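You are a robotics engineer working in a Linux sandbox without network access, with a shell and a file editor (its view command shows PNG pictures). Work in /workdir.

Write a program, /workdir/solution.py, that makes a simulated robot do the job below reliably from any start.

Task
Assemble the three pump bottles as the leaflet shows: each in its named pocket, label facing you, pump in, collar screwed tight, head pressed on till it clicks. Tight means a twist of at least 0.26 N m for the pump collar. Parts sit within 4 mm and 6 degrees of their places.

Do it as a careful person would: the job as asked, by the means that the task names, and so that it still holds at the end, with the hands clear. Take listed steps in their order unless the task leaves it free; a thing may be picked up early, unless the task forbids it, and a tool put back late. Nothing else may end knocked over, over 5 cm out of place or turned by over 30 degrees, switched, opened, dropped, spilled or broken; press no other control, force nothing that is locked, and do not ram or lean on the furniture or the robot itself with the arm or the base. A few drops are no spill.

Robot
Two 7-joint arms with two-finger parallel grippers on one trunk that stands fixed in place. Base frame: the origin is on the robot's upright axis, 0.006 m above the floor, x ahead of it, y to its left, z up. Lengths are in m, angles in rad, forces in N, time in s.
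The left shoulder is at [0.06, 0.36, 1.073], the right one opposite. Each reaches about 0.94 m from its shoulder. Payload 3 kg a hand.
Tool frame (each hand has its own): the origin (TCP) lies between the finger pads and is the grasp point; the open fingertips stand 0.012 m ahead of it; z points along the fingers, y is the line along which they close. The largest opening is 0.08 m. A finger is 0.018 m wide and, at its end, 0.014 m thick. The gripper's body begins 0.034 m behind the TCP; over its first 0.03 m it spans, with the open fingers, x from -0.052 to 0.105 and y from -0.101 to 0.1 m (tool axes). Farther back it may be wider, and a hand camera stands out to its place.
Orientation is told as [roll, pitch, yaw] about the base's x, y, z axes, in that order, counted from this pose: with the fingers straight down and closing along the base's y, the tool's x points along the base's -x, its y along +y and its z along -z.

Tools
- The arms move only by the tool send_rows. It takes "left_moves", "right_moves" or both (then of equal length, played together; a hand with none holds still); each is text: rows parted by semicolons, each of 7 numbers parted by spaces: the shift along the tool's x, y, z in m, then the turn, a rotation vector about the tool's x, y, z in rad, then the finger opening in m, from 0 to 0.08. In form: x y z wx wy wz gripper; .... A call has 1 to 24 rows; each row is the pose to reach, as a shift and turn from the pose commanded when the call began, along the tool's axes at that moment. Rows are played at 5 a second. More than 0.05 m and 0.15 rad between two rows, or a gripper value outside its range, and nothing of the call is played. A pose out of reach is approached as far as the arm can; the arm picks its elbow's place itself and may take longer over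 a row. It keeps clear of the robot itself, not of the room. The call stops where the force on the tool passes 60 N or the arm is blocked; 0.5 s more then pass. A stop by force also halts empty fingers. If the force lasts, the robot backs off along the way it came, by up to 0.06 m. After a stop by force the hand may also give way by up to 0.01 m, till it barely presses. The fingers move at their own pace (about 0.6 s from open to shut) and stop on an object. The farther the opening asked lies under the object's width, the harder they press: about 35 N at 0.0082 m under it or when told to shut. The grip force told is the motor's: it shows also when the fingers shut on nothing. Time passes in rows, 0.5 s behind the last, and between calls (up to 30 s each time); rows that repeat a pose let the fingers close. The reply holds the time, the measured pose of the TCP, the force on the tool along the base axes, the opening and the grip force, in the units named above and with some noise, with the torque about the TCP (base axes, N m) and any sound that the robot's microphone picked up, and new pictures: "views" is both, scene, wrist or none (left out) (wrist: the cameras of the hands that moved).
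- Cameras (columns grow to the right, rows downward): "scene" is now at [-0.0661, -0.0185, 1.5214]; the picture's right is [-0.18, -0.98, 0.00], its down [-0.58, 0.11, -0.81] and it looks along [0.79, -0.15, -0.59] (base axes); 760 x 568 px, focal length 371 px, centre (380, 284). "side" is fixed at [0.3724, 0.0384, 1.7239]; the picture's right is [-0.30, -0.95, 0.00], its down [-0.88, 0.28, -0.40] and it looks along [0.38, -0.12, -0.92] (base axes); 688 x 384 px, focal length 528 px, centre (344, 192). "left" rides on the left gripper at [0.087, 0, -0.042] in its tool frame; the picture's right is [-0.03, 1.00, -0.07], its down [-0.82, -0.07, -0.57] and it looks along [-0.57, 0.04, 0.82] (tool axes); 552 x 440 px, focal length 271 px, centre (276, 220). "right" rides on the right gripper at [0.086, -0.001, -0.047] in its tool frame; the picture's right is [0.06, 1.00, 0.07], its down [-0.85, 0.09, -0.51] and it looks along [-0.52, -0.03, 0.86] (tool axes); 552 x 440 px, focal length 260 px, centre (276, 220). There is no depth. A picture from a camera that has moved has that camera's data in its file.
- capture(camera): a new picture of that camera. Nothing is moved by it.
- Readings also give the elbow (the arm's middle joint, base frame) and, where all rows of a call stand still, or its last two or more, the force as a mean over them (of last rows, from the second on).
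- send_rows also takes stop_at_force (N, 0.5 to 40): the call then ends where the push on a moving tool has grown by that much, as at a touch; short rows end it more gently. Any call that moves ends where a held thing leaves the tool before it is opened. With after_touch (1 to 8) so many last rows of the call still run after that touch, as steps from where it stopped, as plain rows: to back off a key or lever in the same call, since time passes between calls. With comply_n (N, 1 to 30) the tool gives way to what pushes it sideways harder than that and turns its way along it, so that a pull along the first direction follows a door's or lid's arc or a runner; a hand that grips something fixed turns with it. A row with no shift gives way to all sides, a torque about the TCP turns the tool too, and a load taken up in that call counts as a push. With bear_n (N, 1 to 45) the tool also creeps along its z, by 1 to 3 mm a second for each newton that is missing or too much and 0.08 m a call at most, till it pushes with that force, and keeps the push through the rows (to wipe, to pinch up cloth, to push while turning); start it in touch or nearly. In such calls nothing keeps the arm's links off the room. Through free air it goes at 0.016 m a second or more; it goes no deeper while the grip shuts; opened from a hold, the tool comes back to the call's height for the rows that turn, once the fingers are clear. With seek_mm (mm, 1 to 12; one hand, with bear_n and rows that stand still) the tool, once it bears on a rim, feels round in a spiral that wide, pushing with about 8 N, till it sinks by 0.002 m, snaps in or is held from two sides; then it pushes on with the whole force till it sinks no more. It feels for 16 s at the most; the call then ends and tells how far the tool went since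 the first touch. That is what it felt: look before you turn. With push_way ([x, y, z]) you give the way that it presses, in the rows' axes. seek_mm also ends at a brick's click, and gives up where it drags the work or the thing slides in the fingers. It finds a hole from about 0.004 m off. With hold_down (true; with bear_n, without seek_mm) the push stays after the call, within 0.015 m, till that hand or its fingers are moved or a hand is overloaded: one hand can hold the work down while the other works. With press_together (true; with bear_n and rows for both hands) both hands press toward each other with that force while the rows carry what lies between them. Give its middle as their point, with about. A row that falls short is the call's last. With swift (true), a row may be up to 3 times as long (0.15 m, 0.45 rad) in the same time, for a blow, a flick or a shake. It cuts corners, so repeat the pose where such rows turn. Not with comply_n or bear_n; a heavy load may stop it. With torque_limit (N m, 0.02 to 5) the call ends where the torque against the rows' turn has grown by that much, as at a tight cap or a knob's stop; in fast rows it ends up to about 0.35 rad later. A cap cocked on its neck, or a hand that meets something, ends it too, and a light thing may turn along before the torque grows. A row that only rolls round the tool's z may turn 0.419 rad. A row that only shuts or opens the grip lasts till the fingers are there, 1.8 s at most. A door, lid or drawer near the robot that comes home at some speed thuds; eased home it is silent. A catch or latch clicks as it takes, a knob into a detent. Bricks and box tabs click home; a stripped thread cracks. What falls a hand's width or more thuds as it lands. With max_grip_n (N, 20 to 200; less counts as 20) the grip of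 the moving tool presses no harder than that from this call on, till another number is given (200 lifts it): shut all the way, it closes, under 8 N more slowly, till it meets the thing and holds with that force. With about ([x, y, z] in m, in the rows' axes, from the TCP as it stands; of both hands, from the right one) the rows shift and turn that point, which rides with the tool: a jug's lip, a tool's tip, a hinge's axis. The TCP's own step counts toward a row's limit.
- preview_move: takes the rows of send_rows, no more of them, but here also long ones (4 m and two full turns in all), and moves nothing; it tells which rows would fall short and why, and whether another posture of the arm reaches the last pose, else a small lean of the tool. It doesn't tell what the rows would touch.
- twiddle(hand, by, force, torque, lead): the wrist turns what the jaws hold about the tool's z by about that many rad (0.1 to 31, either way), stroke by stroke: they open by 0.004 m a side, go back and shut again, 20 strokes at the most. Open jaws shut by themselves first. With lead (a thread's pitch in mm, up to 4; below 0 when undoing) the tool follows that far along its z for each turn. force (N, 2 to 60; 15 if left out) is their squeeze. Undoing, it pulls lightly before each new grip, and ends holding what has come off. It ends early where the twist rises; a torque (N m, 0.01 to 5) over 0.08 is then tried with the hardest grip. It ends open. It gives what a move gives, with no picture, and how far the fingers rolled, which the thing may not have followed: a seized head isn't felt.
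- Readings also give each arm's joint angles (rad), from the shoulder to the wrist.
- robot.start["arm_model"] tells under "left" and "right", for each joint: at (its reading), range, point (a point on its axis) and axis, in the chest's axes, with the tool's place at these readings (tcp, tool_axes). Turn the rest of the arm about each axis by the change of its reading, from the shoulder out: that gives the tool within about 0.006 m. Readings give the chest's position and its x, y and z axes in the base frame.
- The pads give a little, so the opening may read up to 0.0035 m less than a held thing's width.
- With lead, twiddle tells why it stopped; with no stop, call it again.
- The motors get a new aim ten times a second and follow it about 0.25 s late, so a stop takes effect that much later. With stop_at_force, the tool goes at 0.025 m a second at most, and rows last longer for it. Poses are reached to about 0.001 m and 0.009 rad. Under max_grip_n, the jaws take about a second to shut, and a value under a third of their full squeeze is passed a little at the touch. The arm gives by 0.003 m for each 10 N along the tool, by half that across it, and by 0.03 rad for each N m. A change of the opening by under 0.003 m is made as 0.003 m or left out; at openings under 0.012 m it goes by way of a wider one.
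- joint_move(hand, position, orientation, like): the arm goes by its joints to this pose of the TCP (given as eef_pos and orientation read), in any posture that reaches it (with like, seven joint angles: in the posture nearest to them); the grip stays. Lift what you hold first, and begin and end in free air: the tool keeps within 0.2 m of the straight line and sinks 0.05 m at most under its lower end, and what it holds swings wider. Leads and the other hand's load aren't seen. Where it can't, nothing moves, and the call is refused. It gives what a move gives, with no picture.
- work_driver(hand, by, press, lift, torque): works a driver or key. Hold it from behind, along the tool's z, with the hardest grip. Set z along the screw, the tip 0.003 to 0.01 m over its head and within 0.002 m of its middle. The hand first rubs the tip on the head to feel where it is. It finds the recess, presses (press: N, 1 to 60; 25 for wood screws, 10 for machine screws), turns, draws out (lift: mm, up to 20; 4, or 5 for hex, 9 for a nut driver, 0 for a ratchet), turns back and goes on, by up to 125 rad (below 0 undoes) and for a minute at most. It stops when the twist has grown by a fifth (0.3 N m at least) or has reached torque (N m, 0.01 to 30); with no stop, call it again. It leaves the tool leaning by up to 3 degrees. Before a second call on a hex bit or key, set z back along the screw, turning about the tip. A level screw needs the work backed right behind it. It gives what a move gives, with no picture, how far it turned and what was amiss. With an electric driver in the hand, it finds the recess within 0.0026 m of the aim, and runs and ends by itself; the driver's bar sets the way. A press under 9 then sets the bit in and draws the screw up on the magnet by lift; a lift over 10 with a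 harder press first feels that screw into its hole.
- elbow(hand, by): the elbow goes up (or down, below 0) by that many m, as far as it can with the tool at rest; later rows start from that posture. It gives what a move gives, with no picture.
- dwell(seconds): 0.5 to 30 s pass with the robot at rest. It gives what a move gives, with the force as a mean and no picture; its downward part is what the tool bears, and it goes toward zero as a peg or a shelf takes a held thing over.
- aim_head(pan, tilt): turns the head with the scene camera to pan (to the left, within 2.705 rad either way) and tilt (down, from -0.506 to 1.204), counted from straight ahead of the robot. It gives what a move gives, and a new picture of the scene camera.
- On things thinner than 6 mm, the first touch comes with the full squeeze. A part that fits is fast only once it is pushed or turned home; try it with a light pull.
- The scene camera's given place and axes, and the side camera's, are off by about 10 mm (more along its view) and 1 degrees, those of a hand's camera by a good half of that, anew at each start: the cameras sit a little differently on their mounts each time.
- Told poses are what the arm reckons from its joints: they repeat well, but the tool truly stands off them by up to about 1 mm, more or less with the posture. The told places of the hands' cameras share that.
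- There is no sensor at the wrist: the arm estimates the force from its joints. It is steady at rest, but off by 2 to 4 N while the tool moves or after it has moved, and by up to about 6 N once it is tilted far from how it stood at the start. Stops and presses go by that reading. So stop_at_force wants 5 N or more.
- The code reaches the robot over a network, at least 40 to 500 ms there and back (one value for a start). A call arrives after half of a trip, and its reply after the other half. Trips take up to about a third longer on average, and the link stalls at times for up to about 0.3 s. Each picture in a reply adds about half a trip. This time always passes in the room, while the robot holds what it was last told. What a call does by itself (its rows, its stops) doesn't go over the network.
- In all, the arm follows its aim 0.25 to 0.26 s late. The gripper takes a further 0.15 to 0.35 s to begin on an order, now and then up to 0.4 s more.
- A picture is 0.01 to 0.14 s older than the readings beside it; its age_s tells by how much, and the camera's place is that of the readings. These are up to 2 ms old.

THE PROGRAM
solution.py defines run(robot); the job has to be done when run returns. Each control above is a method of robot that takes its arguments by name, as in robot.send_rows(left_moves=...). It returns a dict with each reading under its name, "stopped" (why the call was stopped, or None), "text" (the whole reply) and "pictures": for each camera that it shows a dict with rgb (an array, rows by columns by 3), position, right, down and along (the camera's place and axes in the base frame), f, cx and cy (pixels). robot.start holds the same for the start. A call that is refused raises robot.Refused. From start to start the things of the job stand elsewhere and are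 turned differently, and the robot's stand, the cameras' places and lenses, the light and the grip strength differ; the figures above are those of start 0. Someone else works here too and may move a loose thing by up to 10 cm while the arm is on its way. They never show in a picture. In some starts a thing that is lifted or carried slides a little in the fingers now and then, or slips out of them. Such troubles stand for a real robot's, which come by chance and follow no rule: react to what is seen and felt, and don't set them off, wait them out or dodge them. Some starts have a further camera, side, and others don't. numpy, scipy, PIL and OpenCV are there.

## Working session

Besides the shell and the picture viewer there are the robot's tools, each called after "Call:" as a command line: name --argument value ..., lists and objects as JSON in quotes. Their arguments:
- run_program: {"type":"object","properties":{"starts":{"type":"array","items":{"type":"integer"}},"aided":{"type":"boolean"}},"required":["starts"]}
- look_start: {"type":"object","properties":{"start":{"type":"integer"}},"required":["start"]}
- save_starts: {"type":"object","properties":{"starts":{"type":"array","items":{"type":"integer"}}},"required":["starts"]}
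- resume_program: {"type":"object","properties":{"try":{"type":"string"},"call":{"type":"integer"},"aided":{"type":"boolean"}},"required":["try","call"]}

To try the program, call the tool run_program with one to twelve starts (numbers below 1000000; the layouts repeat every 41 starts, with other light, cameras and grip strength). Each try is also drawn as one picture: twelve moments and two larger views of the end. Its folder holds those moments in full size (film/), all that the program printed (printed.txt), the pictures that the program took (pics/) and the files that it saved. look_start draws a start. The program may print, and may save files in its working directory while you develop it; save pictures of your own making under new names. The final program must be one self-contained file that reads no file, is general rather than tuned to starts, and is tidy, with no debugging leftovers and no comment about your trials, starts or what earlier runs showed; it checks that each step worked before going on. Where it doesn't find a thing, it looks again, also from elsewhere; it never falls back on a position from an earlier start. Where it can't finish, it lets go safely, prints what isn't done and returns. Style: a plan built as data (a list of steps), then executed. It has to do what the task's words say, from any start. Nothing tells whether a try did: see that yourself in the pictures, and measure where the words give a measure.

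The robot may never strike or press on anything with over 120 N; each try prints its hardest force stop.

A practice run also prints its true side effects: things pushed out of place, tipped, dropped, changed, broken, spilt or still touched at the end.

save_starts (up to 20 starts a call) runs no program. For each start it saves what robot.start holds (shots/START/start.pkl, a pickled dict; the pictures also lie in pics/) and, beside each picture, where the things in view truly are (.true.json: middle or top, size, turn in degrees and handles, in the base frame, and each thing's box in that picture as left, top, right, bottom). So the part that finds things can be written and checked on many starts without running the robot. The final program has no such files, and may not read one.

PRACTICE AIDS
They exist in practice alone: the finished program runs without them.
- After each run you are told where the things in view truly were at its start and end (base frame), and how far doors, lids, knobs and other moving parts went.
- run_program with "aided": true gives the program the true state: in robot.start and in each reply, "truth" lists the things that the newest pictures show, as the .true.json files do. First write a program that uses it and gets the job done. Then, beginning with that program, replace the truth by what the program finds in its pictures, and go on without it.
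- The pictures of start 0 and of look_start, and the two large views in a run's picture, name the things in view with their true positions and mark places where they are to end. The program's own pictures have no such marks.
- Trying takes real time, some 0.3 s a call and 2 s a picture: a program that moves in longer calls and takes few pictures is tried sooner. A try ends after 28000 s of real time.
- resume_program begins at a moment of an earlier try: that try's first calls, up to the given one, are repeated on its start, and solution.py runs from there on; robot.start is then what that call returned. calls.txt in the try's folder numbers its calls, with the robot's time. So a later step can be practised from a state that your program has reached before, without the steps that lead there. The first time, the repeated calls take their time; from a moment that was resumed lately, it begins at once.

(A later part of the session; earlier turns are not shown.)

View /workdir/view/a.png

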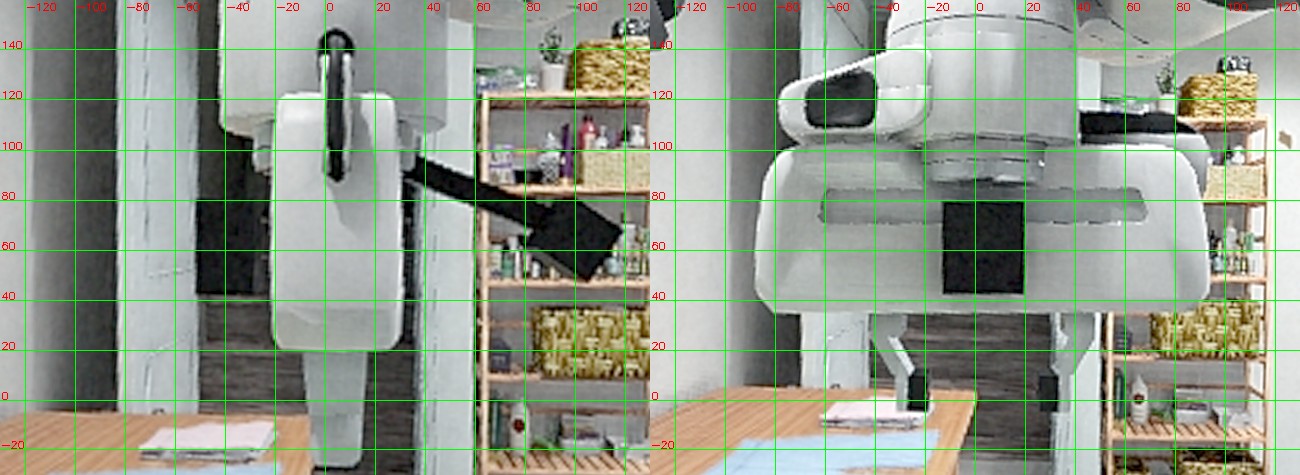

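```bash
mkdir -p /workdir/src; cd /workdir; cat > src/10_geometry.py <<'E'
"""Assemble three pump bottles in a stone holder.

The holder is set down with its name plates toward the robot. Then, as on the leaflet, come the
bottles, the pumps, the collars and the heads. Everything is found with the hand cameras, by
fitting the outlines of the parts to the pictures. Lengths are in m, angles in rad.
"""
import itertools
from dataclasses import dataclass, field

import cv2
import numpy as np
from scipy import ndimage
from scipy.spatial.transform import Rotation


class Trouble(Exception):
    """A step did not work; it may be tried again."""


class Slipped(Trouble):
    """The held thing has left the fingers."""


# ---------------------------------------------------------------- poses (4 x 4 matrices)

X, Y, Z = np.eye(3)


def pose(at=(0, 0, 0), turn=(0, 0, 0)):
    """The pose with this origin and this rotation vector."""
    result = np.eye(4)
    result[:3, :3] = cv2.Rodrigues(np.asarray(turn, float))[0]
    result[:3, 3] = at
    return result


def upright(x, y, z, yaw=0.0):
    return pose((x, y, z), yaw * Z)


def shifted(frame, by):
    return pose(by) @ frame


def inverse(frame):
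    return np.linalg.inv(frame)


def carry(frame, points):
    return np.asarray(points) @ frame[:3, :3].T + frame[:3, 3]


def turn_of(frame):
    return Rotation.from_matrix(frame[:3, :3]).as_rotvec()


def yaw_of(frame):
    return np.arctan2(frame[1, 0] - frame[0, 1], frame[0, 0] + frame[1, 1])


def tilt_of(frame):
    return np.arccos(np.clip(frame[2, 2], -1, 1))


def apart(first, second):
    """Horizontal distance of two poses."""
    return np.hypot(*(first[:2, 3] - second[:2, 3]))


def wrap(angle, period=2 * np.pi):
    return (angle + period / 2) % period - period / 2


def norm(vectors):
    return np.linalg.norm(vectors, axis=-1)


def unit(vectors):
    return vectors / np.maximum(norm(vectors), 1e-9)[..., None]


def dot(first, second):
    return np.sum(first * second, axis=-1)


def level(angle):
    """Horizontal unit vectors."""
    return np.stack([np.cos(angle), np.sin(angle), np.zeros_like(angle)], axis=-1)


def swing(start, end):
    """The shortest rotation vector from one unit vector to another."""
    axis = np.cross(start, end)
    return unit(axis) * np.arctan2(norm(axis), start @ end)


FINGERS_DOWN = pose(turn=np.pi * Y)


def tool_pose(at, yaw=0.0, lean=0.0):
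    """Fingers down at a point; a positive lean lowers the camera's side of the hand."""
    return pose(at, yaw * Z) @ pose(turn=-lean * Y) @ FINGERS_DOWN
E
cat > src/20_arm.py <<'E'


# ---------------------------------------------------------------- one arm

WIDE_OPEN = 0.08
ROWS_PER_CALL = 24


class Arm:
    """Moves one hand to poses in the base frame and knows what it can reach."""

    def __init__(self, robot, side):
        self.robot, self.side, self.reply = robot, side, robot.start
        self.sign = 1 if side == "left" else -1
        self.aim = self.pose
        self.opening = min(self.width, WIDE_OPEN)
        self.held = None
        self.held_pose = None
        self.sounds = []

        model = robot.start["arm_model"][side]
        joints, tcp = np.array(model["point"]), np.array(model["tcp"])
        tool_z = np.array(model["tool_axes"])[2]
        self.shoulder = joints[0] + robot.start["chest position"]
        self.upper_arm = norm(joints[3] - joints[0])
        self.forearm = norm(joints[5] - joints[3])
        self.hand_length = (tcp - joints[5]) @ tool_z
        self.wrist_offset = norm(np.cross(tcp - joints[5], tool_z))
        self.roll_middle = self.sign * np.mean(model["range"][6])
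        self.roll_span = np.ptp(model["range"][6]) / 2

        self.told_mount = inverse(self.pose) @ camera_pose(robot.start["pictures"][side])
        self.mount_error = np.zeros(6)

    def reading(self, name):
        return np.array(self.reply[f"{self.side}_{name}"], float)

    @property
    def pose(self):
        turn = Rotation.from_euler("xyz", self.reading("orientation")).as_rotvec()
        return pose(self.reading("eef_pos"), turn) @ FINGERS_DOWN

    @property
    def width(self):
        return float(self.reading("width"))

    @property
    def mount(self):
        """The camera's pose in the tool frame."""
        return self.told_mount @ pose(self.mount_error[:3], self.mount_error[3:])

    def strain(self, poses):
        """How near tool poses are to the arm's limits, elbow up: 0 is easy, over 1 impossible."""
        tool_x, tool_y, tool_z, tcp = (poses[..., :3, column] for column in range(4))
        neck = tcp - self.hand_length * tool_z
        toward = self.shoulder - neck
        wrist = neck + self.wrist_offset * unit(toward - dot(toward, tool_z)[..., None] * tool_z)
        span = norm(wrist - self.shoulder)
        along = unit(wrist - self.shoulder)
        ahead = (span ** 2 + self.upper_arm ** 2 - self.forearm ** 2) / (2 * span)
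        rise = np.sqrt(np.maximum(self.upper_arm ** 2 - ahead ** 2, 0))
        elbow = self.shoulder + ahead[..., None] * along + rise[..., None] * unit(Z - along[..., 2:] * along)
        roll = np.arctan2(dot(elbow - neck, tool_y), dot(elbow - neck, tool_x))
        bend = np.arccos(np.clip(dot(unit(neck - elbow), tool_z), -1, 1))
        strains = [1 - (self.upper_arm + self.forearm - 0.004 - span) / 0.035,
                   1 - (span - 0.27) / 0.05,
                   1 - (self.roll_span - 0.25 - abs(wrap(roll - self.roll_middle))) / 0.6,
                   1 - (bend - 0.3) / 0.3]
        return np.maximum(np.max(strains, axis=0), 0)

    def attitude(self, frame):
        """Split a tool pose into its tilt and its yaw, the yaw unwound into the wrist's range."""
        tilt = swing(-Z, frame[:3, 2])
        yaw = yaw_of(pose(turn=-tilt) @ frame @ inverse(FINGERS_DOWN))
        middle = self.easy_yaw(frame[:3, 3])
        return tilt, middle + wrap(yaw - middle)

    def easy_yaw(self, at):
        """The yaw that leaves the wrist in the middle of its range."""
        return self.bearing(at) + self.roll_middle

    def bearing(self, at):
        return np.arctan2(at[1] - self.shoulder[1], at[0] - self.shoulder[0])

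    def line(self, start, goal, step=0.04, turn=0.14):
        """Poses along a straight line, turning the way that the wrist allows."""
        (tilt0, yaw0), (tilt1, yaw1) = self.attitude(start), self.attitude(goal)
        shift = goal[:3, 3] - start[:3, 3]
        angle = np.hypot(abs(yaw1 - yaw0) + norm(np.cross(tilt0, tilt1)) / 2, norm(tilt1 - tilt0))
        count = max(1, int(np.ceil(max(norm(shift) / step, angle / turn))))
        return [pose(start[:3, 3] + part * shift, tilt0 + part * (tilt1 - tilt0))
                @ tool_pose((0, 0, 0), yaw0 + part * (yaw1 - yaw0))
                for part in np.arange(1, count + 1) / count]

    def send(self, rows, **options):
        """Play rows of (shift, turn) from the commanded pose; returns why they stopped, or None."""
        text = "; ".join(" ".join(f"{value:.5f}" for value in (*shift, *turn, self.opening))
                         for shift, turn in rows)
        self.reply = self.robot.send_rows(**{f"{self.side}_moves": text}, **options)
        stopped = self.reply["stopped"]
        self.sounds += [line for line in self.reply["text"].splitlines() if line.startswith("heard")]
        strayed = stopped or "bear_n" in options or "out of reach" in self.reply["text"]
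        self.aim = self.pose if strayed else self.aim @ pose(*rows[-1])
        if self.held is not None:
            self.held.pose = self.pose @ self.held_pose
            if self.width < 0.002 or self.reading("finger_force") < 3:
                raise Slipped(f"the {self.held.name} slipped out of the fingers")
        return stopped

    def play(self, poses, **options):
        while poses:
            back = inverse(self.aim)
            rows = [((back @ each)[:3, 3], turn_of(back @ each)) for each in poses[:ROWS_PER_CALL]]
            rows = list(itertools.takewhile(lambda row: norm(row[1]) < 2.9, rows))
            poses = poses[len(rows):]
            stopped = self.send(rows, **options)
            if stopped:
                return stopped
            if "out of reach" in self.reply["text"] and poses:
                return "out of reach"
        return None

    def move(self, *goals, step=0.04):
        """Go through free air by straight lines."""
        poses = []
        for start, goal in zip((self.aim,) + goals, goals):
            poses += self.line(start, goal, step)
        stopped = self.play(poses)
        error = inverse(goals[-1]) @ self.pose
        if stopped or norm(error[:3, 3]) > 0.008 or norm(turn_of(error)) > 0.06:
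            raise Trouble(f"the {self.side} hand did not get to its place ({stopped or 'it fell short'})")

    def settle(self, goal, within=0.0004):
        """Go to a pose nearby and take out what is left of the error."""
        self.move(goal, step=0.01)
        for _ in range(2):
            error = goal @ inverse(self.pose)
            if norm(goal[:3, 3] - self.pose[:3, 3]) < within and norm(turn_of(error)) < 0.005:
                break
            self.play([error @ self.aim])

    def feel(self, goal, force=7, step=0.005):
        """Go toward a pose till the hand touches something; tells whether it did."""
        return bool(self.play(self.line(self.aim, goal, step), stop_at_force=force))

    def fingers(self, opening):
        self.opening = float(np.clip(opening, 0, WIDE_OPEN))
        self.play([self.aim])

    def keep_elbow_up(self):
        sag = self.shoulder[2] + 0.08 - self.reading("elbow")[2]
        if sag > 0 and self.strain(self.pose) < 0.2:
            self.reply = self.robot.elbow(hand=self.side, by=float(sag + 0.1))

    def picture(self):
        self.reply = self.robot.capture(camera=self.side)
        return View(self, self.reply["pictures"][self.side])


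def camera_pose(picture):
    axes = np.stack([picture["right"], picture["down"], picture["along"]], axis=1)
    return pose(picture["position"], Rotation.from_matrix(axes).as_rotvec())
E
cat > dev/collect.py <<'E'

import pickle
LOG=[]
class View:
    def __init__(s,arm,pic):
        LOG.append(dict(side=arm.side,pic=dict(pic),tool=arm.pose,width=arm.width,truth=arm.reply.get('truth'),tag=TAG[0],mount=arm.told_mount))
TAG=['']
def vantage(arm,target,dist,az,pitch):
    along=np.sin(pitch)*level(az)-np.cos(pitch)*Z
    m=arm.mount; nat=np.arctan2(-m[0,2],m[2,2])
    T=tool_pose((0,0,0),az,pitch-nat)
    return shifted(T,np.array(target)-dist*along-(T@m)[:3,3])
def run(robot):
    L,R=Arm(robot,'left'),Arm(robot,'right')
    T={}
    def snap(a,tag):
        TAG[0]=tag; a.picture()
        for t in a.reply['truth']: T[(t['name'],round(t['centre'][1],2) if t['name'] in('pump head','pump collar','pump with dip tube') else 0)]=t
    def get(n): return [t for t in T.values() if n in t['name']]
    def park(a): a.move(shifted(a.aim,Z*max(0,1.03-a.aim[2,3])),tool_pose((.42,.42*a.sign,1.1)))
    def look(a,c,d,az,p,tag):
        g=vantage(a,c,d,az,p)
        if a.strain(g)>.9 or g[0,3]>.85: print('skip',tag); return
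        try: a.move(shifted(a.aim,Z*max(0,.95-a.aim[2,3])),shifted(g,Z*max(0,.95-g[2,3])),g)
        except Trouble as e: print(e,a.strain(g),a.reply['text'][-400:])
        snap(a,tag); print(tag,round(float(a.strain(g)),2),a.reading('joint angles'),a.reading('elbow')[2])
    park(L)
    for a,ys in((R,(-.30,-.05)),(L,(.18,.45))):
        for y in ys:
            a.move(tool_pose((.62,y,1.1),0,-.15)); snap(a,'survey')
        c=np.array(get('holder')[0]['centre']); b=a.bearing(c)
        for az,p,d in((-1.1,.6,.3),(0,.15,.25),(0,.9,.36),(1.1,.6,.3)):
            look(a,c,d,b+az*a.sign*-1,p,'holder')
        if a is R:
            t=get('pump tray')[0]; c=np.array(t['centre']); az=np.radians(t['yaw']+90)
            look(a,c,.25,az,.6,'kit'); look(a,c,.25,az+.9,.5,'kit')
            c=np.array(get('dip')[0]['centre'])+Z*.04; look(a,c,.16,az,.6,'pump')
            c=np.array(get('collar')[1]['centre']); look(a,c,.2,az,.55,'collar')
            c=np.array(get('head')[1]['centre']); look(a,c,.15,az,.55,'head')
        else:
            c=np.mean([t['centre'] for t in T.values() if t['name'].endswith('bottle')],0)
            for az in(0,-1.1,1.1): look(a,c,.28,az,.6,'bottles')
        park(a)
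    for t in robot.capture(camera='scene')['truth']: T.setdefault((t['name'],0),t) if 'leaflet' in t['name'] else 0
    pickle.dump(dict(log=LOG,things=list(T.values()),start={k:v for k,v in robot.start.items()}),open('data.pkl','wb'))
E
cat src/10_geometry.py src/20_arm.py dev/collect.py | sed 's/; print(tag,round.*//' > solution.py
```

```text
(no output)
```

Call:
run_program --starts '[100,101,102,103]' --aided true

```text
start 100: the program crashed; ended at 3 s after 3 calls; force stops 0; side effects: none; picture: runs/017_start100/film.png
truly, at the start (base frame, m): stone bottle holder middle [0.731, 0.157, 0.755], turned -3.0 degrees; brown shampoo bottle middle [0.669, 0.452, 0.797], turned 12.0 degrees; pump with dip tube middle [0.779, -0.047, 0.816], turned 1.0 degrees; green conditioner bottle middle [0.752, 0.373, 0.797], turned -18.0 degrees; pump with dip tube middle [0.79, -0.116, 0.816], turned 18.0 degrees; blue body wash bottle middle [0.653, 0.323, 0.797], turned -66.0 degrees; pump with dip tube middle [0.802, -0.184, 0.816], turned -77.0 degrees; pump collar middle [0.706, -0.034, 0.751], turned 81.0 degrees; pump head middle [0.631, -0.063, 0.753], turned -33.0 degrees; pump collar middle [0.728, -0.142, 0.751], turned 131.0 degrees; pump head middle [0.66, -0.14, 0.753], turned 7.0 degrees; pump collar middle [0.737, -0.218, 0.751], turned 55.0 degrees; pump head middle [0.661, -0.22, 0.753], turned 36.0 degrees; pump tray middle [0.731, -0.126, 0.794], turned -80.0 degrees; bottle tray middle [0.725, 0.379, 0.746], turned -96.0 degrees
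truly, at the end (base frame, m): stone bottle holder middle [0.731, 0.157, 0.755], turned -3.0 degrees; brown shampoo bottle middle [0.669, 0.452, 0.797], turned 12.0 degrees; pump with dip tube middle [0.779, -0.047, 0.816], turned 1.0 degrees; green conditioner bottle middle [0.752, 0.373, 0.797], turned -18.0 degrees; pump with dip tube middle [0.79, -0.116, 0.816], turned 18.0 degrees; blue body wash bottle middle [0.653, 0.323, 0.797], turned -66.0 degrees; pump with dip tube middle [0.802, -0.184, 0.816], turned -77.0 degrees; pump collar middle [0.706, -0.034, 0.751], turned 81.0 degrees; pump head middle [0.631, -0.063, 0.753], turned -33.0 degrees; pump collar middle [0.728, -0.142, 0.751], turned 131.0 degrees; pump head middle [0.66, -0.14, 0.753], turned 7.0 degrees; pump collar middle [0.737, -0.218, 0.751], turned 55.0 degrees; pump head middle [0.661, -0.22, 0.753], turned 36.0 degrees; pump tray middle [0.731, -0.126, 0.794], turned -80.0 degrees
Traceback (most recent call last):
  File "solution.py", line 294, in run
    a.move(tool_pose((.62,y,1.1),0,-.15)); snap(a,'survey')
                                           ~~~~^^^^^^^^^^^^
  File "solution.py", line 281, in snap
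    TAG[0]=tag; a.picture()
                ~~~~~~~~~^^
  File "solution.py", line 259, in picture
    return View(self, self.reply["pictures"][self.side])
  File "solution.py", line 270, in __init__
    LOG.append(dict(side=arm.side,pic=dict(pic),tool=arm.pose,width=arm.width,truth=arm.reply.get('truth'),tag=TAG[0],mount=arm.told_mount))
                                                     ^^^^^^^^
  File "solution.py", line 142, in pose
    turn = Rotation.from_euler("xyz", self.reading("orientation")).as_rotvec()
                                      ~~~~~~~~~~~~^^^^^^^^^^^^^^^
  File "solution.py", line 138, in reading
    return np.array(self.reply[f"{self.side}_{name}"], float)
                    ~~~~~~~~~~^^^^^^^^^^^^^^^^^^^^^^^
KeyError: 'right_orientation'

start 101: the program crashed; ended at 4 s after 3 calls; force stops 0; side effects: none; picture: runs/017_start101/film.png
truly, at the start (base frame, m): stone bottle holder middle [0.751, 0.191, 0.762], turned -1.0 degrees; brown shampoo bottle middle [0.608, 0.553, 0.806], turned -5.0 degrees; pump with dip tube middle [0.725, -0.032, 0.825], turned 85.0 degrees; green conditioner bottle middle [0.732, 0.458, 0.806], turned 15.0 degrees; pump with dip tube middle [0.747, -0.1, 0.825], turned -1.0 degrees; blue body wash bottle middle [0.685, 0.367, 0.806], turned 126.0 degrees; pump with dip tube middle [0.768, -0.169, 0.825], turned 63.0 degrees; pump collar middle [0.677, -0.043, 0.758], turned 10.0 degrees; pump head middle [0.611, -0.059, 0.761], turned 92.0 degrees; pump collar middle [0.7, -0.12, 0.758], turned 161.0 degrees; pump head middle [0.618, -0.119, 0.761], turned -121.0 degrees; pump collar middle [0.702, -0.201, 0.758], turned -38.0 degrees; pump head middle [0.627, -0.203, 0.761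], turned 64.0 degrees; pump tray middle [0.687, -0.119, 0.803], turned -72.0 degrees
truly, at the end (base frame, m): stone bottle holder middle [0.751, 0.191, 0.762], turned -1.0 degrees; brown shampoo bottle middle [0.608, 0.553, 0.806], turned -5.0 degrees; pump with dip tube middle [0.725, -0.032, 0.825], turned 85.0 degrees; green conditioner bottle middle [0.732, 0.458, 0.806], turned 15.0 degrees; pump with dip tube middle [0.747, -0.1, 0.825], turned -1.0 degrees; blue body wash bottle middle [0.685, 0.367, 0.806], turned 126.0 degrees; pump with dip tube middle [0.768, -0.169, 0.825], turned 63.0 degrees; pump collar middle [0.677, -0.043, 0.758], turned 10.0 degrees; pump head middle [0.611, -0.059, 0.761], turned 92.0 degrees; pump collar middle [0.7, -0.12, 0.758], turned 161.0 degrees; pump head middle [0.618, -0.119, 0.761], turned -121.0 degrees; pump collar middle [0.702, -0.201, 0.758], turned -38.0 degrees; pump head middle [0.627, -0.203, 0.761], turned 64.0 degrees; pump tray middle [0.687, -0.119, 0.803], turned -72.0 degrees; bottle tray middle [0.688, 0.466, 0.753], turned -77.0 degrees
Traceback (most recent call last):
  File "solution.py", line 294, in run
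    a.move(tool_pose((.62,y,1.1),0,-.15)); snap(a,'survey')
                                           ~~~~^^^^^^^^^^^^
  File "solution.py", line 281, in snap
    TAG[0]=tag; a.picture()
                ~~~~~~~~~^^
  File "solution.py", line 259, in picture
    return View(self, self.reply["pictures"][self.side])
  File "solution.py", line 270, in __init__
    LOG.append(dict(side=arm.side,pic=dict(pic),tool=arm.pose,width=arm.width,truth=arm.reply.get('truth'),tag=TAG[0],mount=arm.told_mount))
                                                     ^^^^^^^^
  File "solution.py", line 142, in pose
    turn = Rotation.from_euler("xyz", self.reading("orientation")).as_rotvec()
                                      ~~~~~~~~~~~~^^^^^^^^^^^^^^^
  File "solution.py", line 138, in reading
    return np.array(self.reply[f"{self.side}_{name}"], float)
                    ~~~~~~~~~~^^^^^^^^^^^^^^^^^^^^^^^
KeyError: 'right_orientation'

start 102: the program crashed; ended at 4 s after 3 calls; force stops 0; side effects: none; picture: runs/017_start102/film.png
truly, at the start (base frame, m): stone bottle holder middle [0.759, 0.101, 0.754], turned 2.0 degrees; brown shampoo bottle middle [0.825, 0.485, 0.801], turned 104.0 degrees; pump with dip tube middle [0.753, -0.138, 0.824], turned -31.0 degrees; green conditioner bottle middle [0.798, 0.383, 0.801], turned -126.0 degrees; pump with dip tube middle [0.743, -0.217, 0.824], turned 18.0 degrees; blue body wash bottle middle [0.726, 0.531, 0.801], turned -120.0 degrees; pump with dip tube middle [0.732, -0.296, 0.824], turned 14.0 degrees; pump collar middle [0.695, -0.141, 0.749], turned -86.0 degrees; pump head middle [0.599, -0.113, 0.752], turned 4.0 degrees; pump collar middle [0.663, -0.203, 0.749], turned 149.0 degrees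; pump head middle [0.614, -0.172, 0.752], turned -77.0 degrees; pump collar middle [0.653, -0.285, 0.749], turned 94.0 degrees; pump head middle [0.597, -0.254, 0.752], turned 73.0 degrees; pump tray middle [0.674, -0.208, 0.798], turned -98.0 degrees
truly, at the end (base frame, m): stone bottle holder middle [0.759, 0.101, 0.754], turned 2.0 degrees; brown shampoo bottle middle [0.825, 0.485, 0.801], turned 104.0 degrees; pump with dip tube middle [0.753, -0.138, 0.824], turned -31.0 degrees; green conditioner bottle middle [0.798, 0.383, 0.801], turned -126.0 degrees; pump with dip tube middle [0.743, -0.217, 0.824], turned 18.0 degrees; blue body wash bottle middle [0.726, 0.531, 0.801], turned -120.0 degrees; pump with dip tube middle [0.732, -0.296, 0.824], turned 14.0 degrees; pump collar middle [0.695, -0.141, 0.749], turned -86.0 degrees; pump head middle [0.599, -0.113, 0.752], turned 4.0 degrees; pump collar middle [0.663, -0.203, 0.749], turned 149.0 degrees; pump head middle [0.614, -0.172, 0.752], turned -77.0 degrees; pump collar middle [0.653, -0.285, 0.749], turned 94.0 degrees; pump head middle [0.597, -0.254, 0.752], turned 73.0 degrees; pump tray middle [0.674, -0.208, 0.798], turned -98.0 degrees
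Traceback (most recent call last):
  File "solution.py", line 294, in run
    a.move(tool_pose((.62,y,1.1),0,-.15)); snap(a,'survey')
                                           ~~~~^^^^^^^^^^^^
  File "solution.py", line 281, in snap
    TAG[0]=tag; a.picture()
                ~~~~~~~~~^^
  File "solution.py", line 259, in picture
    return View(self, self.reply["pictures"][self.side])
  File "solution.py", line 270, in __init__
    LOG.append(dict(side=arm.side,pic=dict(pic),tool=arm.pose,width=arm.width,truth=arm.reply.get('truth'),tag=TAG[0],mount=arm.told_mount))
                                                     ^^^^^^^^
  File "solution.py", line 142, in pose
    turn = Rotation.from_euler("xyz", self.reading("orientation")).as_rotvec()
                                      ~~~~~~~~~~~~^^^^^^^^^^^^^^^
  File "solution.py", line 138, in reading
    return np.array(self.reply[f"{self.side}_{name}"], float)
                    ~~~~~~~~~~^^^^^^^^^^^^^^^^^^^^^^^
KeyError: 'right_orientation'

start 103: the program crashed; ended at 6 s after 3 calls; force stops 0; side effects: none; picture: runs/017_start103/film.png
truly, at the start (base frame, m): stone bottle holder middle [0.802, 0.031, 0.758], turned 172.0 degrees; brown shampoo bottle middle [0.712, 0.442, 0.801], turned 97.0 degrees; pump with dip tube middle [0.829, -0.237, 0.822], turned -117.0 degrees; green conditioner bottle middle [0.793, 0.344, 0.801], turned -12.0 degrees; pump with dip tube middle [0.81, -0.308, 0.822], turned -173.0 degrees; blue body wash bottle middle [0.746, 0.248, 0.801], turned 106.0 degrees; pump with dip tube middle [0.791, -0.378, 0.822], turned -169.0 degrees; pump collar middle [0.784, -0.206, 0.753], turned -11.0 degrees; pump head middle [0.689, -0.182, 0.756], turned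 -24.0 degrees; pump collar middle [0.751, -0.272, 0.753], turned 119.0 degrees; pump head middle [0.697, -0.289, 0.756], turned -154.0 degrees; pump collar middle [0.74, -0.358, 0.753], turned 113.0 degrees; pump head middle [0.647, -0.341, 0.756], turned -49.0 degrees; pump tray middle [0.749, -0.291, 0.799], turned -105.0 degrees; bottle tray middle [0.764, 0.345, 0.748], turned -82.0 degrees
truly, at the end (base frame, m): stone bottle holder middle [0.802, 0.031, 0.758], turned 172.0 degrees; brown shampoo bottle middle [0.712, 0.442, 0.801], turned 97.0 degrees; pump with dip tube middle [0.829, -0.237, 0.822], turned -117.0 degrees; green conditioner bottle middle [0.793, 0.344, 0.801], turned -12.0 degrees; pump with dip tube middle [0.81, -0.308, 0.822], turned -173.0 degrees; blue body wash bottle middle [0.746, 0.248, 0.801], turned 106.0 degrees; pump with dip tube middle [0.791, -0.378, 0.822], turned -169.0 degrees; pump collar middle [0.784, -0.206, 0.753], turned -11.0 degrees; pump head middle [0.689, -0.182, 0.756], turned -24.0 degrees; pump collar middle [0.751, -0.272, 0.753], turned 119.0 degrees; pump head middle [0.697, -0.289, 0.756], turned -154.0 degrees; pump collar middle [0.74, -0.358, 0.753], turned 113.0 degrees; pump head middle [0.647, -0.341, 0.756], turned -49.0 degrees; pump tray middle [0.749, -0.291, 0.799], turned -105.0 degrees
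Traceback (most recent call last):
  File "solution.py", line 294, in run
    a.move(tool_pose((.62,y,1.1),0,-.15)); snap(a,'survey')
                                           ~~~~^^^^^^^^^^^^
  File "solution.py", line 281, in snap
    TAG[0]=tag; a.picture()
                ~~~~~~~~~^^
  File "solution.py", line 259, in picture
    return View(self, self.reply["pictures"][self.side])
  File "solution.py", line 270, in __init__
    LOG.append(dict(side=arm.side,pic=dict(pic),tool=arm.pose,width=arm.width,truth=arm.reply.get('truth'),tag=TAG[0],mount=arm.told_mount))
                                                     ^^^^^^^^
  File "solution.py", line 142, in pose
    turn = Rotation.from_euler("xyz", self.reading("orientation")).as_rotvec()
                                      ~~~~~~~~~~~~^^^^^^^^^^^^^^^
  File "solution.py", line 138, in reading
    return np.array(self.reply[f"{self.side}_{name}"], float)
                    ~~~~~~~~~~^^^^^^^^^^^^^^^^^^^^^^^
KeyError: 'right_orientation'
```

```bash
cd /workdir; ls runs | tail -4; ls -la runs/*start100; df -h . | tail -1
```

```text
017_start100
017_start101
017_start102
017_start103
total 976
drwxr-xr-x  4 agent agent   4096 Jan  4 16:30 .
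drwxr-xr-x 19 agent agent   4096 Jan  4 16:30 ..
-rw-r--r--  1 agent agent     52 Jan  1  1970 calls.txt
drwxr-xr-x  2 agent agent   4096 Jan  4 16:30 film
-rw-r--r--  1 agent agent 956401 Jan  1  1970 film.png
drwxr-xr-x  2 agent agent   4096 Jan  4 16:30 pics
-rw-r--r--  1 agent agent   1228 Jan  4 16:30 printed.txt
-rw-r--r--  1 agent agent  12347 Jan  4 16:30 solution.py
/dev/vda        252G  1.8G   80G   3% /
```

```bash
cd /workdir && ls . src dev runs && cat src/10_geometry.py src/20_arm.py dev/collect.py
```

```text
.:
dev
pics
runs
shots
solution.py
src
start0
view

dev:
base.py
collect.py
maps.py
mont.py
stats.py
stats2.py
t1.py
t2.py
t3.py
t4.py
t5.py
t6.py

runs:
003_start3
004_start10
006_start0
007_start0
008_start0
009_start0
010_start0
011_start0
012_start0
013_start0
014_start0
015_start0
016_start0
017_start100
017_start101
017_start102
017_start103

src:
10_geometry.py
20_arm.py
"""Assemble three pump bottles in a stone holder.

The holder is set down with its name plates toward the robot. Then, as on the leaflet, come the
bottles, the pumps, the collars and the heads. Everything is found with the hand cameras, by
fitting the outlines of the parts to the pictures. Lengths are in m, angles in rad.
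"""
import itertools
from dataclasses import dataclass, field

import cv2
import numpy as np
from scipy import ndimage
from scipy.spatial.transform import Rotation


class Trouble(Exception):
    """A step did not work; it may be tried again."""


class Slipped(Trouble):
    """The held thing has left the fingers."""


# ---------------------------------------------------------------- poses (4 x 4 matrices)

X, Y, Z = np.eye(3)


def pose(at=(0, 0, 0), turn=(0, 0, 0)):
    """The pose with this origin and this rotation vector."""
    result = np.eye(4)
    result[:3, :3] = cv2.Rodrigues(np.asarray(turn, float))[0]
    result[:3, 3] = at
    return result


def upright(x, y, z, yaw=0.0):
    return pose((x, y, z), yaw * Z)


def shifted(frame, by):
    return pose(by) @ frame


def inverse(frame):
    return np.linalg.inv(frame)


def carry(frame, points):
    return np.asarray(points) @ frame[:3, :3].T + frame[:3, 3]


def turn_of(frame):
    return Rotation.from_matrix(frame[:3, :3]).as_rotvec()


def yaw_of(frame):
    return np.arctan2(frame[1, 0] - frame[0, 1], frame[0, 0] + frame[1, 1])


def tilt_of(frame):
    return np.arccos(np.clip(frame[2, 2], -1, 1))


def apart(first, second):
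    """Horizontal distance of two poses."""
    return np.hypot(*(first[:2, 3] - second[:2, 3]))


def wrap(angle, period=2 * np.pi):
    return (angle + period / 2) % period - period / 2


def norm(vectors):
    return np.linalg.norm(vectors, axis=-1)


def unit(vectors):
    return vectors / np.maximum(norm(vectors), 1e-9)[..., None]


def dot(first, second):
    return np.sum(first * second, axis=-1)


def level(angle):
    """Horizontal unit vectors."""
    return np.stack([np.cos(angle), np.sin(angle), np.zeros_like(angle)], axis=-1)


def swing(start, end):
    """The shortest rotation vector from one unit vector to another."""
    axis = np.cross(start, end)
    return unit(axis) * np.arctan2(norm(axis), start @ end)


FINGERS_DOWN = pose(turn=np.pi * Y)


def tool_pose(at, yaw=0.0, lean=0.0):
    """Fingers down at a point; a positive lean lowers the camera's side of the hand."""
    return pose(at, yaw * Z) @ pose(turn=-lean * Y) @ FINGERS_DOWN


# ---------------------------------------------------------------- one arm

WIDE_OPEN = 0.08
ROWS_PER_CALL = 24


class Arm:
    """Moves one hand to poses in the base frame and knows what it can reach."""

    def __init__(self, robot, side):
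        self.robot, self.side, self.reply = robot, side, robot.start
        self.sign = 1 if side == "left" else -1
        self.aim = self.pose
        self.opening = min(self.width, WIDE_OPEN)
        self.held = None
        self.held_pose = None
        self.sounds = []

        model = robot.start["arm_model"][side]
        joints, tcp = np.array(model["point"]), np.array(model["tcp"])
        tool_z = np.array(model["tool_axes"])[2]
        self.shoulder = joints[0] + robot.start["chest position"]
        self.upper_arm = norm(joints[3] - joints[0])
        self.forearm = norm(joints[5] - joints[3])
        self.hand_length = (tcp - joints[5]) @ tool_z
        self.wrist_offset = norm(np.cross(tcp - joints[5], tool_z))
        self.roll_middle = self.sign * np.mean(model["range"][6])
        self.roll_span = np.ptp(model["range"][6]) / 2

        self.told_mount = inverse(self.pose) @ camera_pose(robot.start["pictures"][side])
        self.mount_error = np.zeros(6)

    def reading(self, name):
        return np.array(self.reply[f"{self.side}_{name}"], float)

    @property
    def pose(self):
        turn = Rotation.from_euler("xyz", self.reading("orientation")).as_rotvec()
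        return pose(self.reading("eef_pos"), turn) @ FINGERS_DOWN

    @property
    def width(self):
        return float(self.reading("width"))

    @property
    def mount(self):
        """The camera's pose in the tool frame."""
        return self.told_mount @ pose(self.mount_error[:3], self.mount_error[3:])

    def strain(self, poses):
        """How near tool poses are to the arm's limits, elbow up: 0 is easy, over 1 impossible."""
        tool_x, tool_y, tool_z, tcp = (poses[..., :3, column] for column in range(4))
        neck = tcp - self.hand_length * tool_z
        toward = self.shoulder - neck
        wrist = neck + self.wrist_offset * unit(toward - dot(toward, tool_z)[..., None] * tool_z)
        span = norm(wrist - self.shoulder)
        along = unit(wrist - self.shoulder)
        ahead = (span ** 2 + self.upper_arm ** 2 - self.forearm ** 2) / (2 * span)
        rise = np.sqrt(np.maximum(self.upper_arm ** 2 - ahead ** 2, 0))
        elbow = self.shoulder + ahead[..., None] * along + rise[..., None] * unit(Z - along[..., 2:] * along)
        roll = np.arctan2(dot(elbow - neck, tool_y), dot(elbow - neck, tool_x))
        bend = np.arccos(np.clip(dot(unit(neck - elbow), tool_z), -1, 1))
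        strains = [1 - (self.upper_arm + self.forearm - 0.004 - span) / 0.035,
                   1 - (span - 0.27) / 0.05,
                   1 - (self.roll_span - 0.25 - abs(wrap(roll - self.roll_middle))) / 0.6,
                   1 - (bend - 0.3) / 0.3]
        return np.maximum(np.max(strains, axis=0), 0)

    def attitude(self, frame):
        """Split a tool pose into its tilt and its yaw, the yaw unwound into the wrist's range."""
        tilt = swing(-Z, frame[:3, 2])
        yaw = yaw_of(pose(turn=-tilt) @ frame @ inverse(FINGERS_DOWN))
        middle = self.easy_yaw(frame[:3, 3])
        return tilt, middle + wrap(yaw - middle)

    def easy_yaw(self, at):
        """The yaw that leaves the wrist in the middle of its range."""
        return self.bearing(at) + self.roll_middle

    def bearing(self, at):
        return np.arctan2(at[1] - self.shoulder[1], at[0] - self.shoulder[0])

    def line(self, start, goal, step=0.04, turn=0.14):
        """Poses along a straight line, turning the way that the wrist allows."""
        (tilt0, yaw0), (tilt1, yaw1) = self.attitude(start), self.attitude(goal)
        shift = goal[:3, 3] - start[:3, 3]
        angle = np.hypot(abs(yaw1 - yaw0) + norm(np.cross(tilt0, tilt1)) / 2, norm(tilt1 - tilt0))
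        count = max(1, int(np.ceil(max(norm(shift) / step, angle / turn))))
        return [pose(start[:3, 3] + part * shift, tilt0 + part * (tilt1 - tilt0))
                @ tool_pose((0, 0, 0), yaw0 + part * (yaw1 - yaw0))
                for part in np.arange(1, count + 1) / count]

    def send(self, rows, **options):
        """Play rows of (shift, turn) from the commanded pose; returns why they stopped, or None."""
        text = "; ".join(" ".join(f"{value:.5f}" for value in (*shift, *turn, self.opening))
                         for shift, turn in rows)
        self.reply = self.robot.send_rows(**{f"{self.side}_moves": text}, **options)
        stopped = self.reply["stopped"]
        self.sounds += [line for line in self.reply["text"].splitlines() if line.startswith("heard")]
        strayed = stopped or "bear_n" in options or "out of reach" in self.reply["text"]
        self.aim = self.pose if strayed else self.aim @ pose(*rows[-1])
        if self.held is not None:
            self.held.pose = self.pose @ self.held_pose
            if self.width < 0.002 or self.reading("finger_force") < 3:
                raise Slipped(f"the {self.held.name} slipped out of the fingers")
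        return stopped

    def play(self, poses, **options):
        while poses:
            back = inverse(self.aim)
            rows = [((back @ each)[:3, 3], turn_of(back @ each)) for each in poses[:ROWS_PER_CALL]]
            rows = list(itertools.takewhile(lambda row: norm(row[1]) < 2.9, rows))
            poses = poses[len(rows):]
            stopped = self.send(rows, **options)
            if stopped:
                return stopped
            if "out of reach" in self.reply["text"] and poses:
                return "out of reach"
        return None

    def move(self, *goals, step=0.04):
        """Go through free air by straight lines."""
        poses = []
        for start, goal in zip((self.aim,) + goals, goals):
            poses += self.line(start, goal, step)
        stopped = self.play(poses)
        error = inverse(goals[-1]) @ self.pose
        if stopped or norm(error[:3, 3]) > 0.008 or norm(turn_of(error)) > 0.06:
            raise Trouble(f"the {self.side} hand did not get to its place ({stopped or 'it fell short'})")

    def settle(self, goal, within=0.0004):
        """Go to a pose nearby and take out what is left of the error."""
        self.move(goal, step=0.01)
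        for _ in range(2):
            error = goal @ inverse(self.pose)
            if norm(goal[:3, 3] - self.pose[:3, 3]) < within and norm(turn_of(error)) < 0.005:
                break
            self.play([error @ self.aim])

    def feel(self, goal, force=7, step=0.005):
        """Go toward a pose till the hand touches something; tells whether it did."""
        return bool(self.play(self.line(self.aim, goal, step), stop_at_force=force))

    def fingers(self, opening):
        self.opening = float(np.clip(opening, 0, WIDE_OPEN))
        self.play([self.aim])

    def keep_elbow_up(self):
        sag = self.shoulder[2] + 0.08 - self.reading("elbow")[2]
        if sag > 0 and self.strain(self.pose) < 0.2:
            self.reply = self.robot.elbow(hand=self.side, by=float(sag + 0.1))

    def picture(self):
        self.reply = self.robot.capture(camera=self.side)
        return View(self, self.reply["pictures"][self.side])


def camera_pose(picture):
    axes = np.stack([picture["right"], picture["down"], picture["along"]], axis=1)
    return pose(picture["position"], Rotation.from_matrix(axes).as_rotvec())

import pickle
LOG=[]
class View:
    def __init__(s,arm,pic):
        LOG.append(dict(side=arm.side,pic=dict(pic),tool=arm.pose,width=arm.width,truth=arm.reply.get('truth'),tag=TAG[0],mount=arm.told_mount))
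TAG=['']
def vantage(arm,target,dist,az,pitch):
    along=np.sin(pitch)*level(az)-np.cos(pitch)*Z
    m=arm.mount; nat=np.arctan2(-m[0,2],m[2,2])
    T=tool_pose((0,0,0),az,pitch-nat)
    return shifted(T,np.array(target)-dist*along-(T@m)[:3,3])
def run(robot):
    L,R=Arm(robot,'left'),Arm(robot,'right')
    T={}
    def snap(a,tag):
        TAG[0]=tag; a.picture()
        for t in a.reply['truth']: T[(t['name'],round(t['centre'][1],2) if t['name'] in('pump head','pump collar','pump with dip tube') else 0)]=t
    def get(n): return [t for t in T.values() if n in t['name']]
    def park(a): a.move(shifted(a.aim,Z*max(0,1.03-a.aim[2,3])),tool_pose((.42,.42*a.sign,1.1)))
    def look(a,c,d,az,p,tag):
        g=vantage(a,c,d,az,p)
        if a.strain(g)>.9 or g[0,3]>.85: print('skip',tag); return
        try: a.move(shifted(a.aim,Z*max(0,.95-a.aim[2,3])),shifted(g,Z*max(0,.95-g[2,3])),g)
        except Trouble as e: print(e,a.strain(g),a.reply['text'][-400:])
        snap(a,tag); print(tag,round(float(a.strain(g)),2),a.reading('joint angles'),a.reading('elbow')[2])
    park(L)
    for a,ys in((R,(-.30,-.05)),(L,(.18,.45))):
        for y in ys:
            a.move(tool_pose((.62,y,1.1),0,-.15)); snap(a,'survey')
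        c=np.array(get('holder')[0]['centre']); b=a.bearing(c)
        for az,p,d in((-1.1,.6,.3),(0,.15,.25),(0,.9,.36),(1.1,.6,.3)):
            look(a,c,d,b+az*a.sign*-1,p,'holder')
        if a is R:
            t=get('pump tray')[0]; c=np.array(t['centre']); az=np.radians(t['yaw']+90)
            look(a,c,.25,az,.6,'kit'); look(a,c,.25,az+.9,.5,'kit')
            c=np.array(get('dip')[0]['centre'])+Z*.04; look(a,c,.16,az,.6,'pump')
            c=np.array(get('collar')[1]['centre']); look(a,c,.2,az,.55,'collar')
            c=np.array(get('head')[1]['centre']); look(a,c,.15,az,.55,'head')
        else:
            c=np.mean([t['centre'] for t in T.values() if t['name'].endswith('bottle')],0)
            for az in(0,-1.1,1.1): look(a,c,.28,az,.6,'bottles')
        park(a)
    for t in robot.capture(camera='scene')['truth']: T.setdefault((t['name'],0),t) if 'leaflet' in t['name'] else 0
    pickle.dump(dict(log=LOG,things=list(T.values()),start={k:v for k,v in robot.start.items()}),open('data.pkl','wb'))
```

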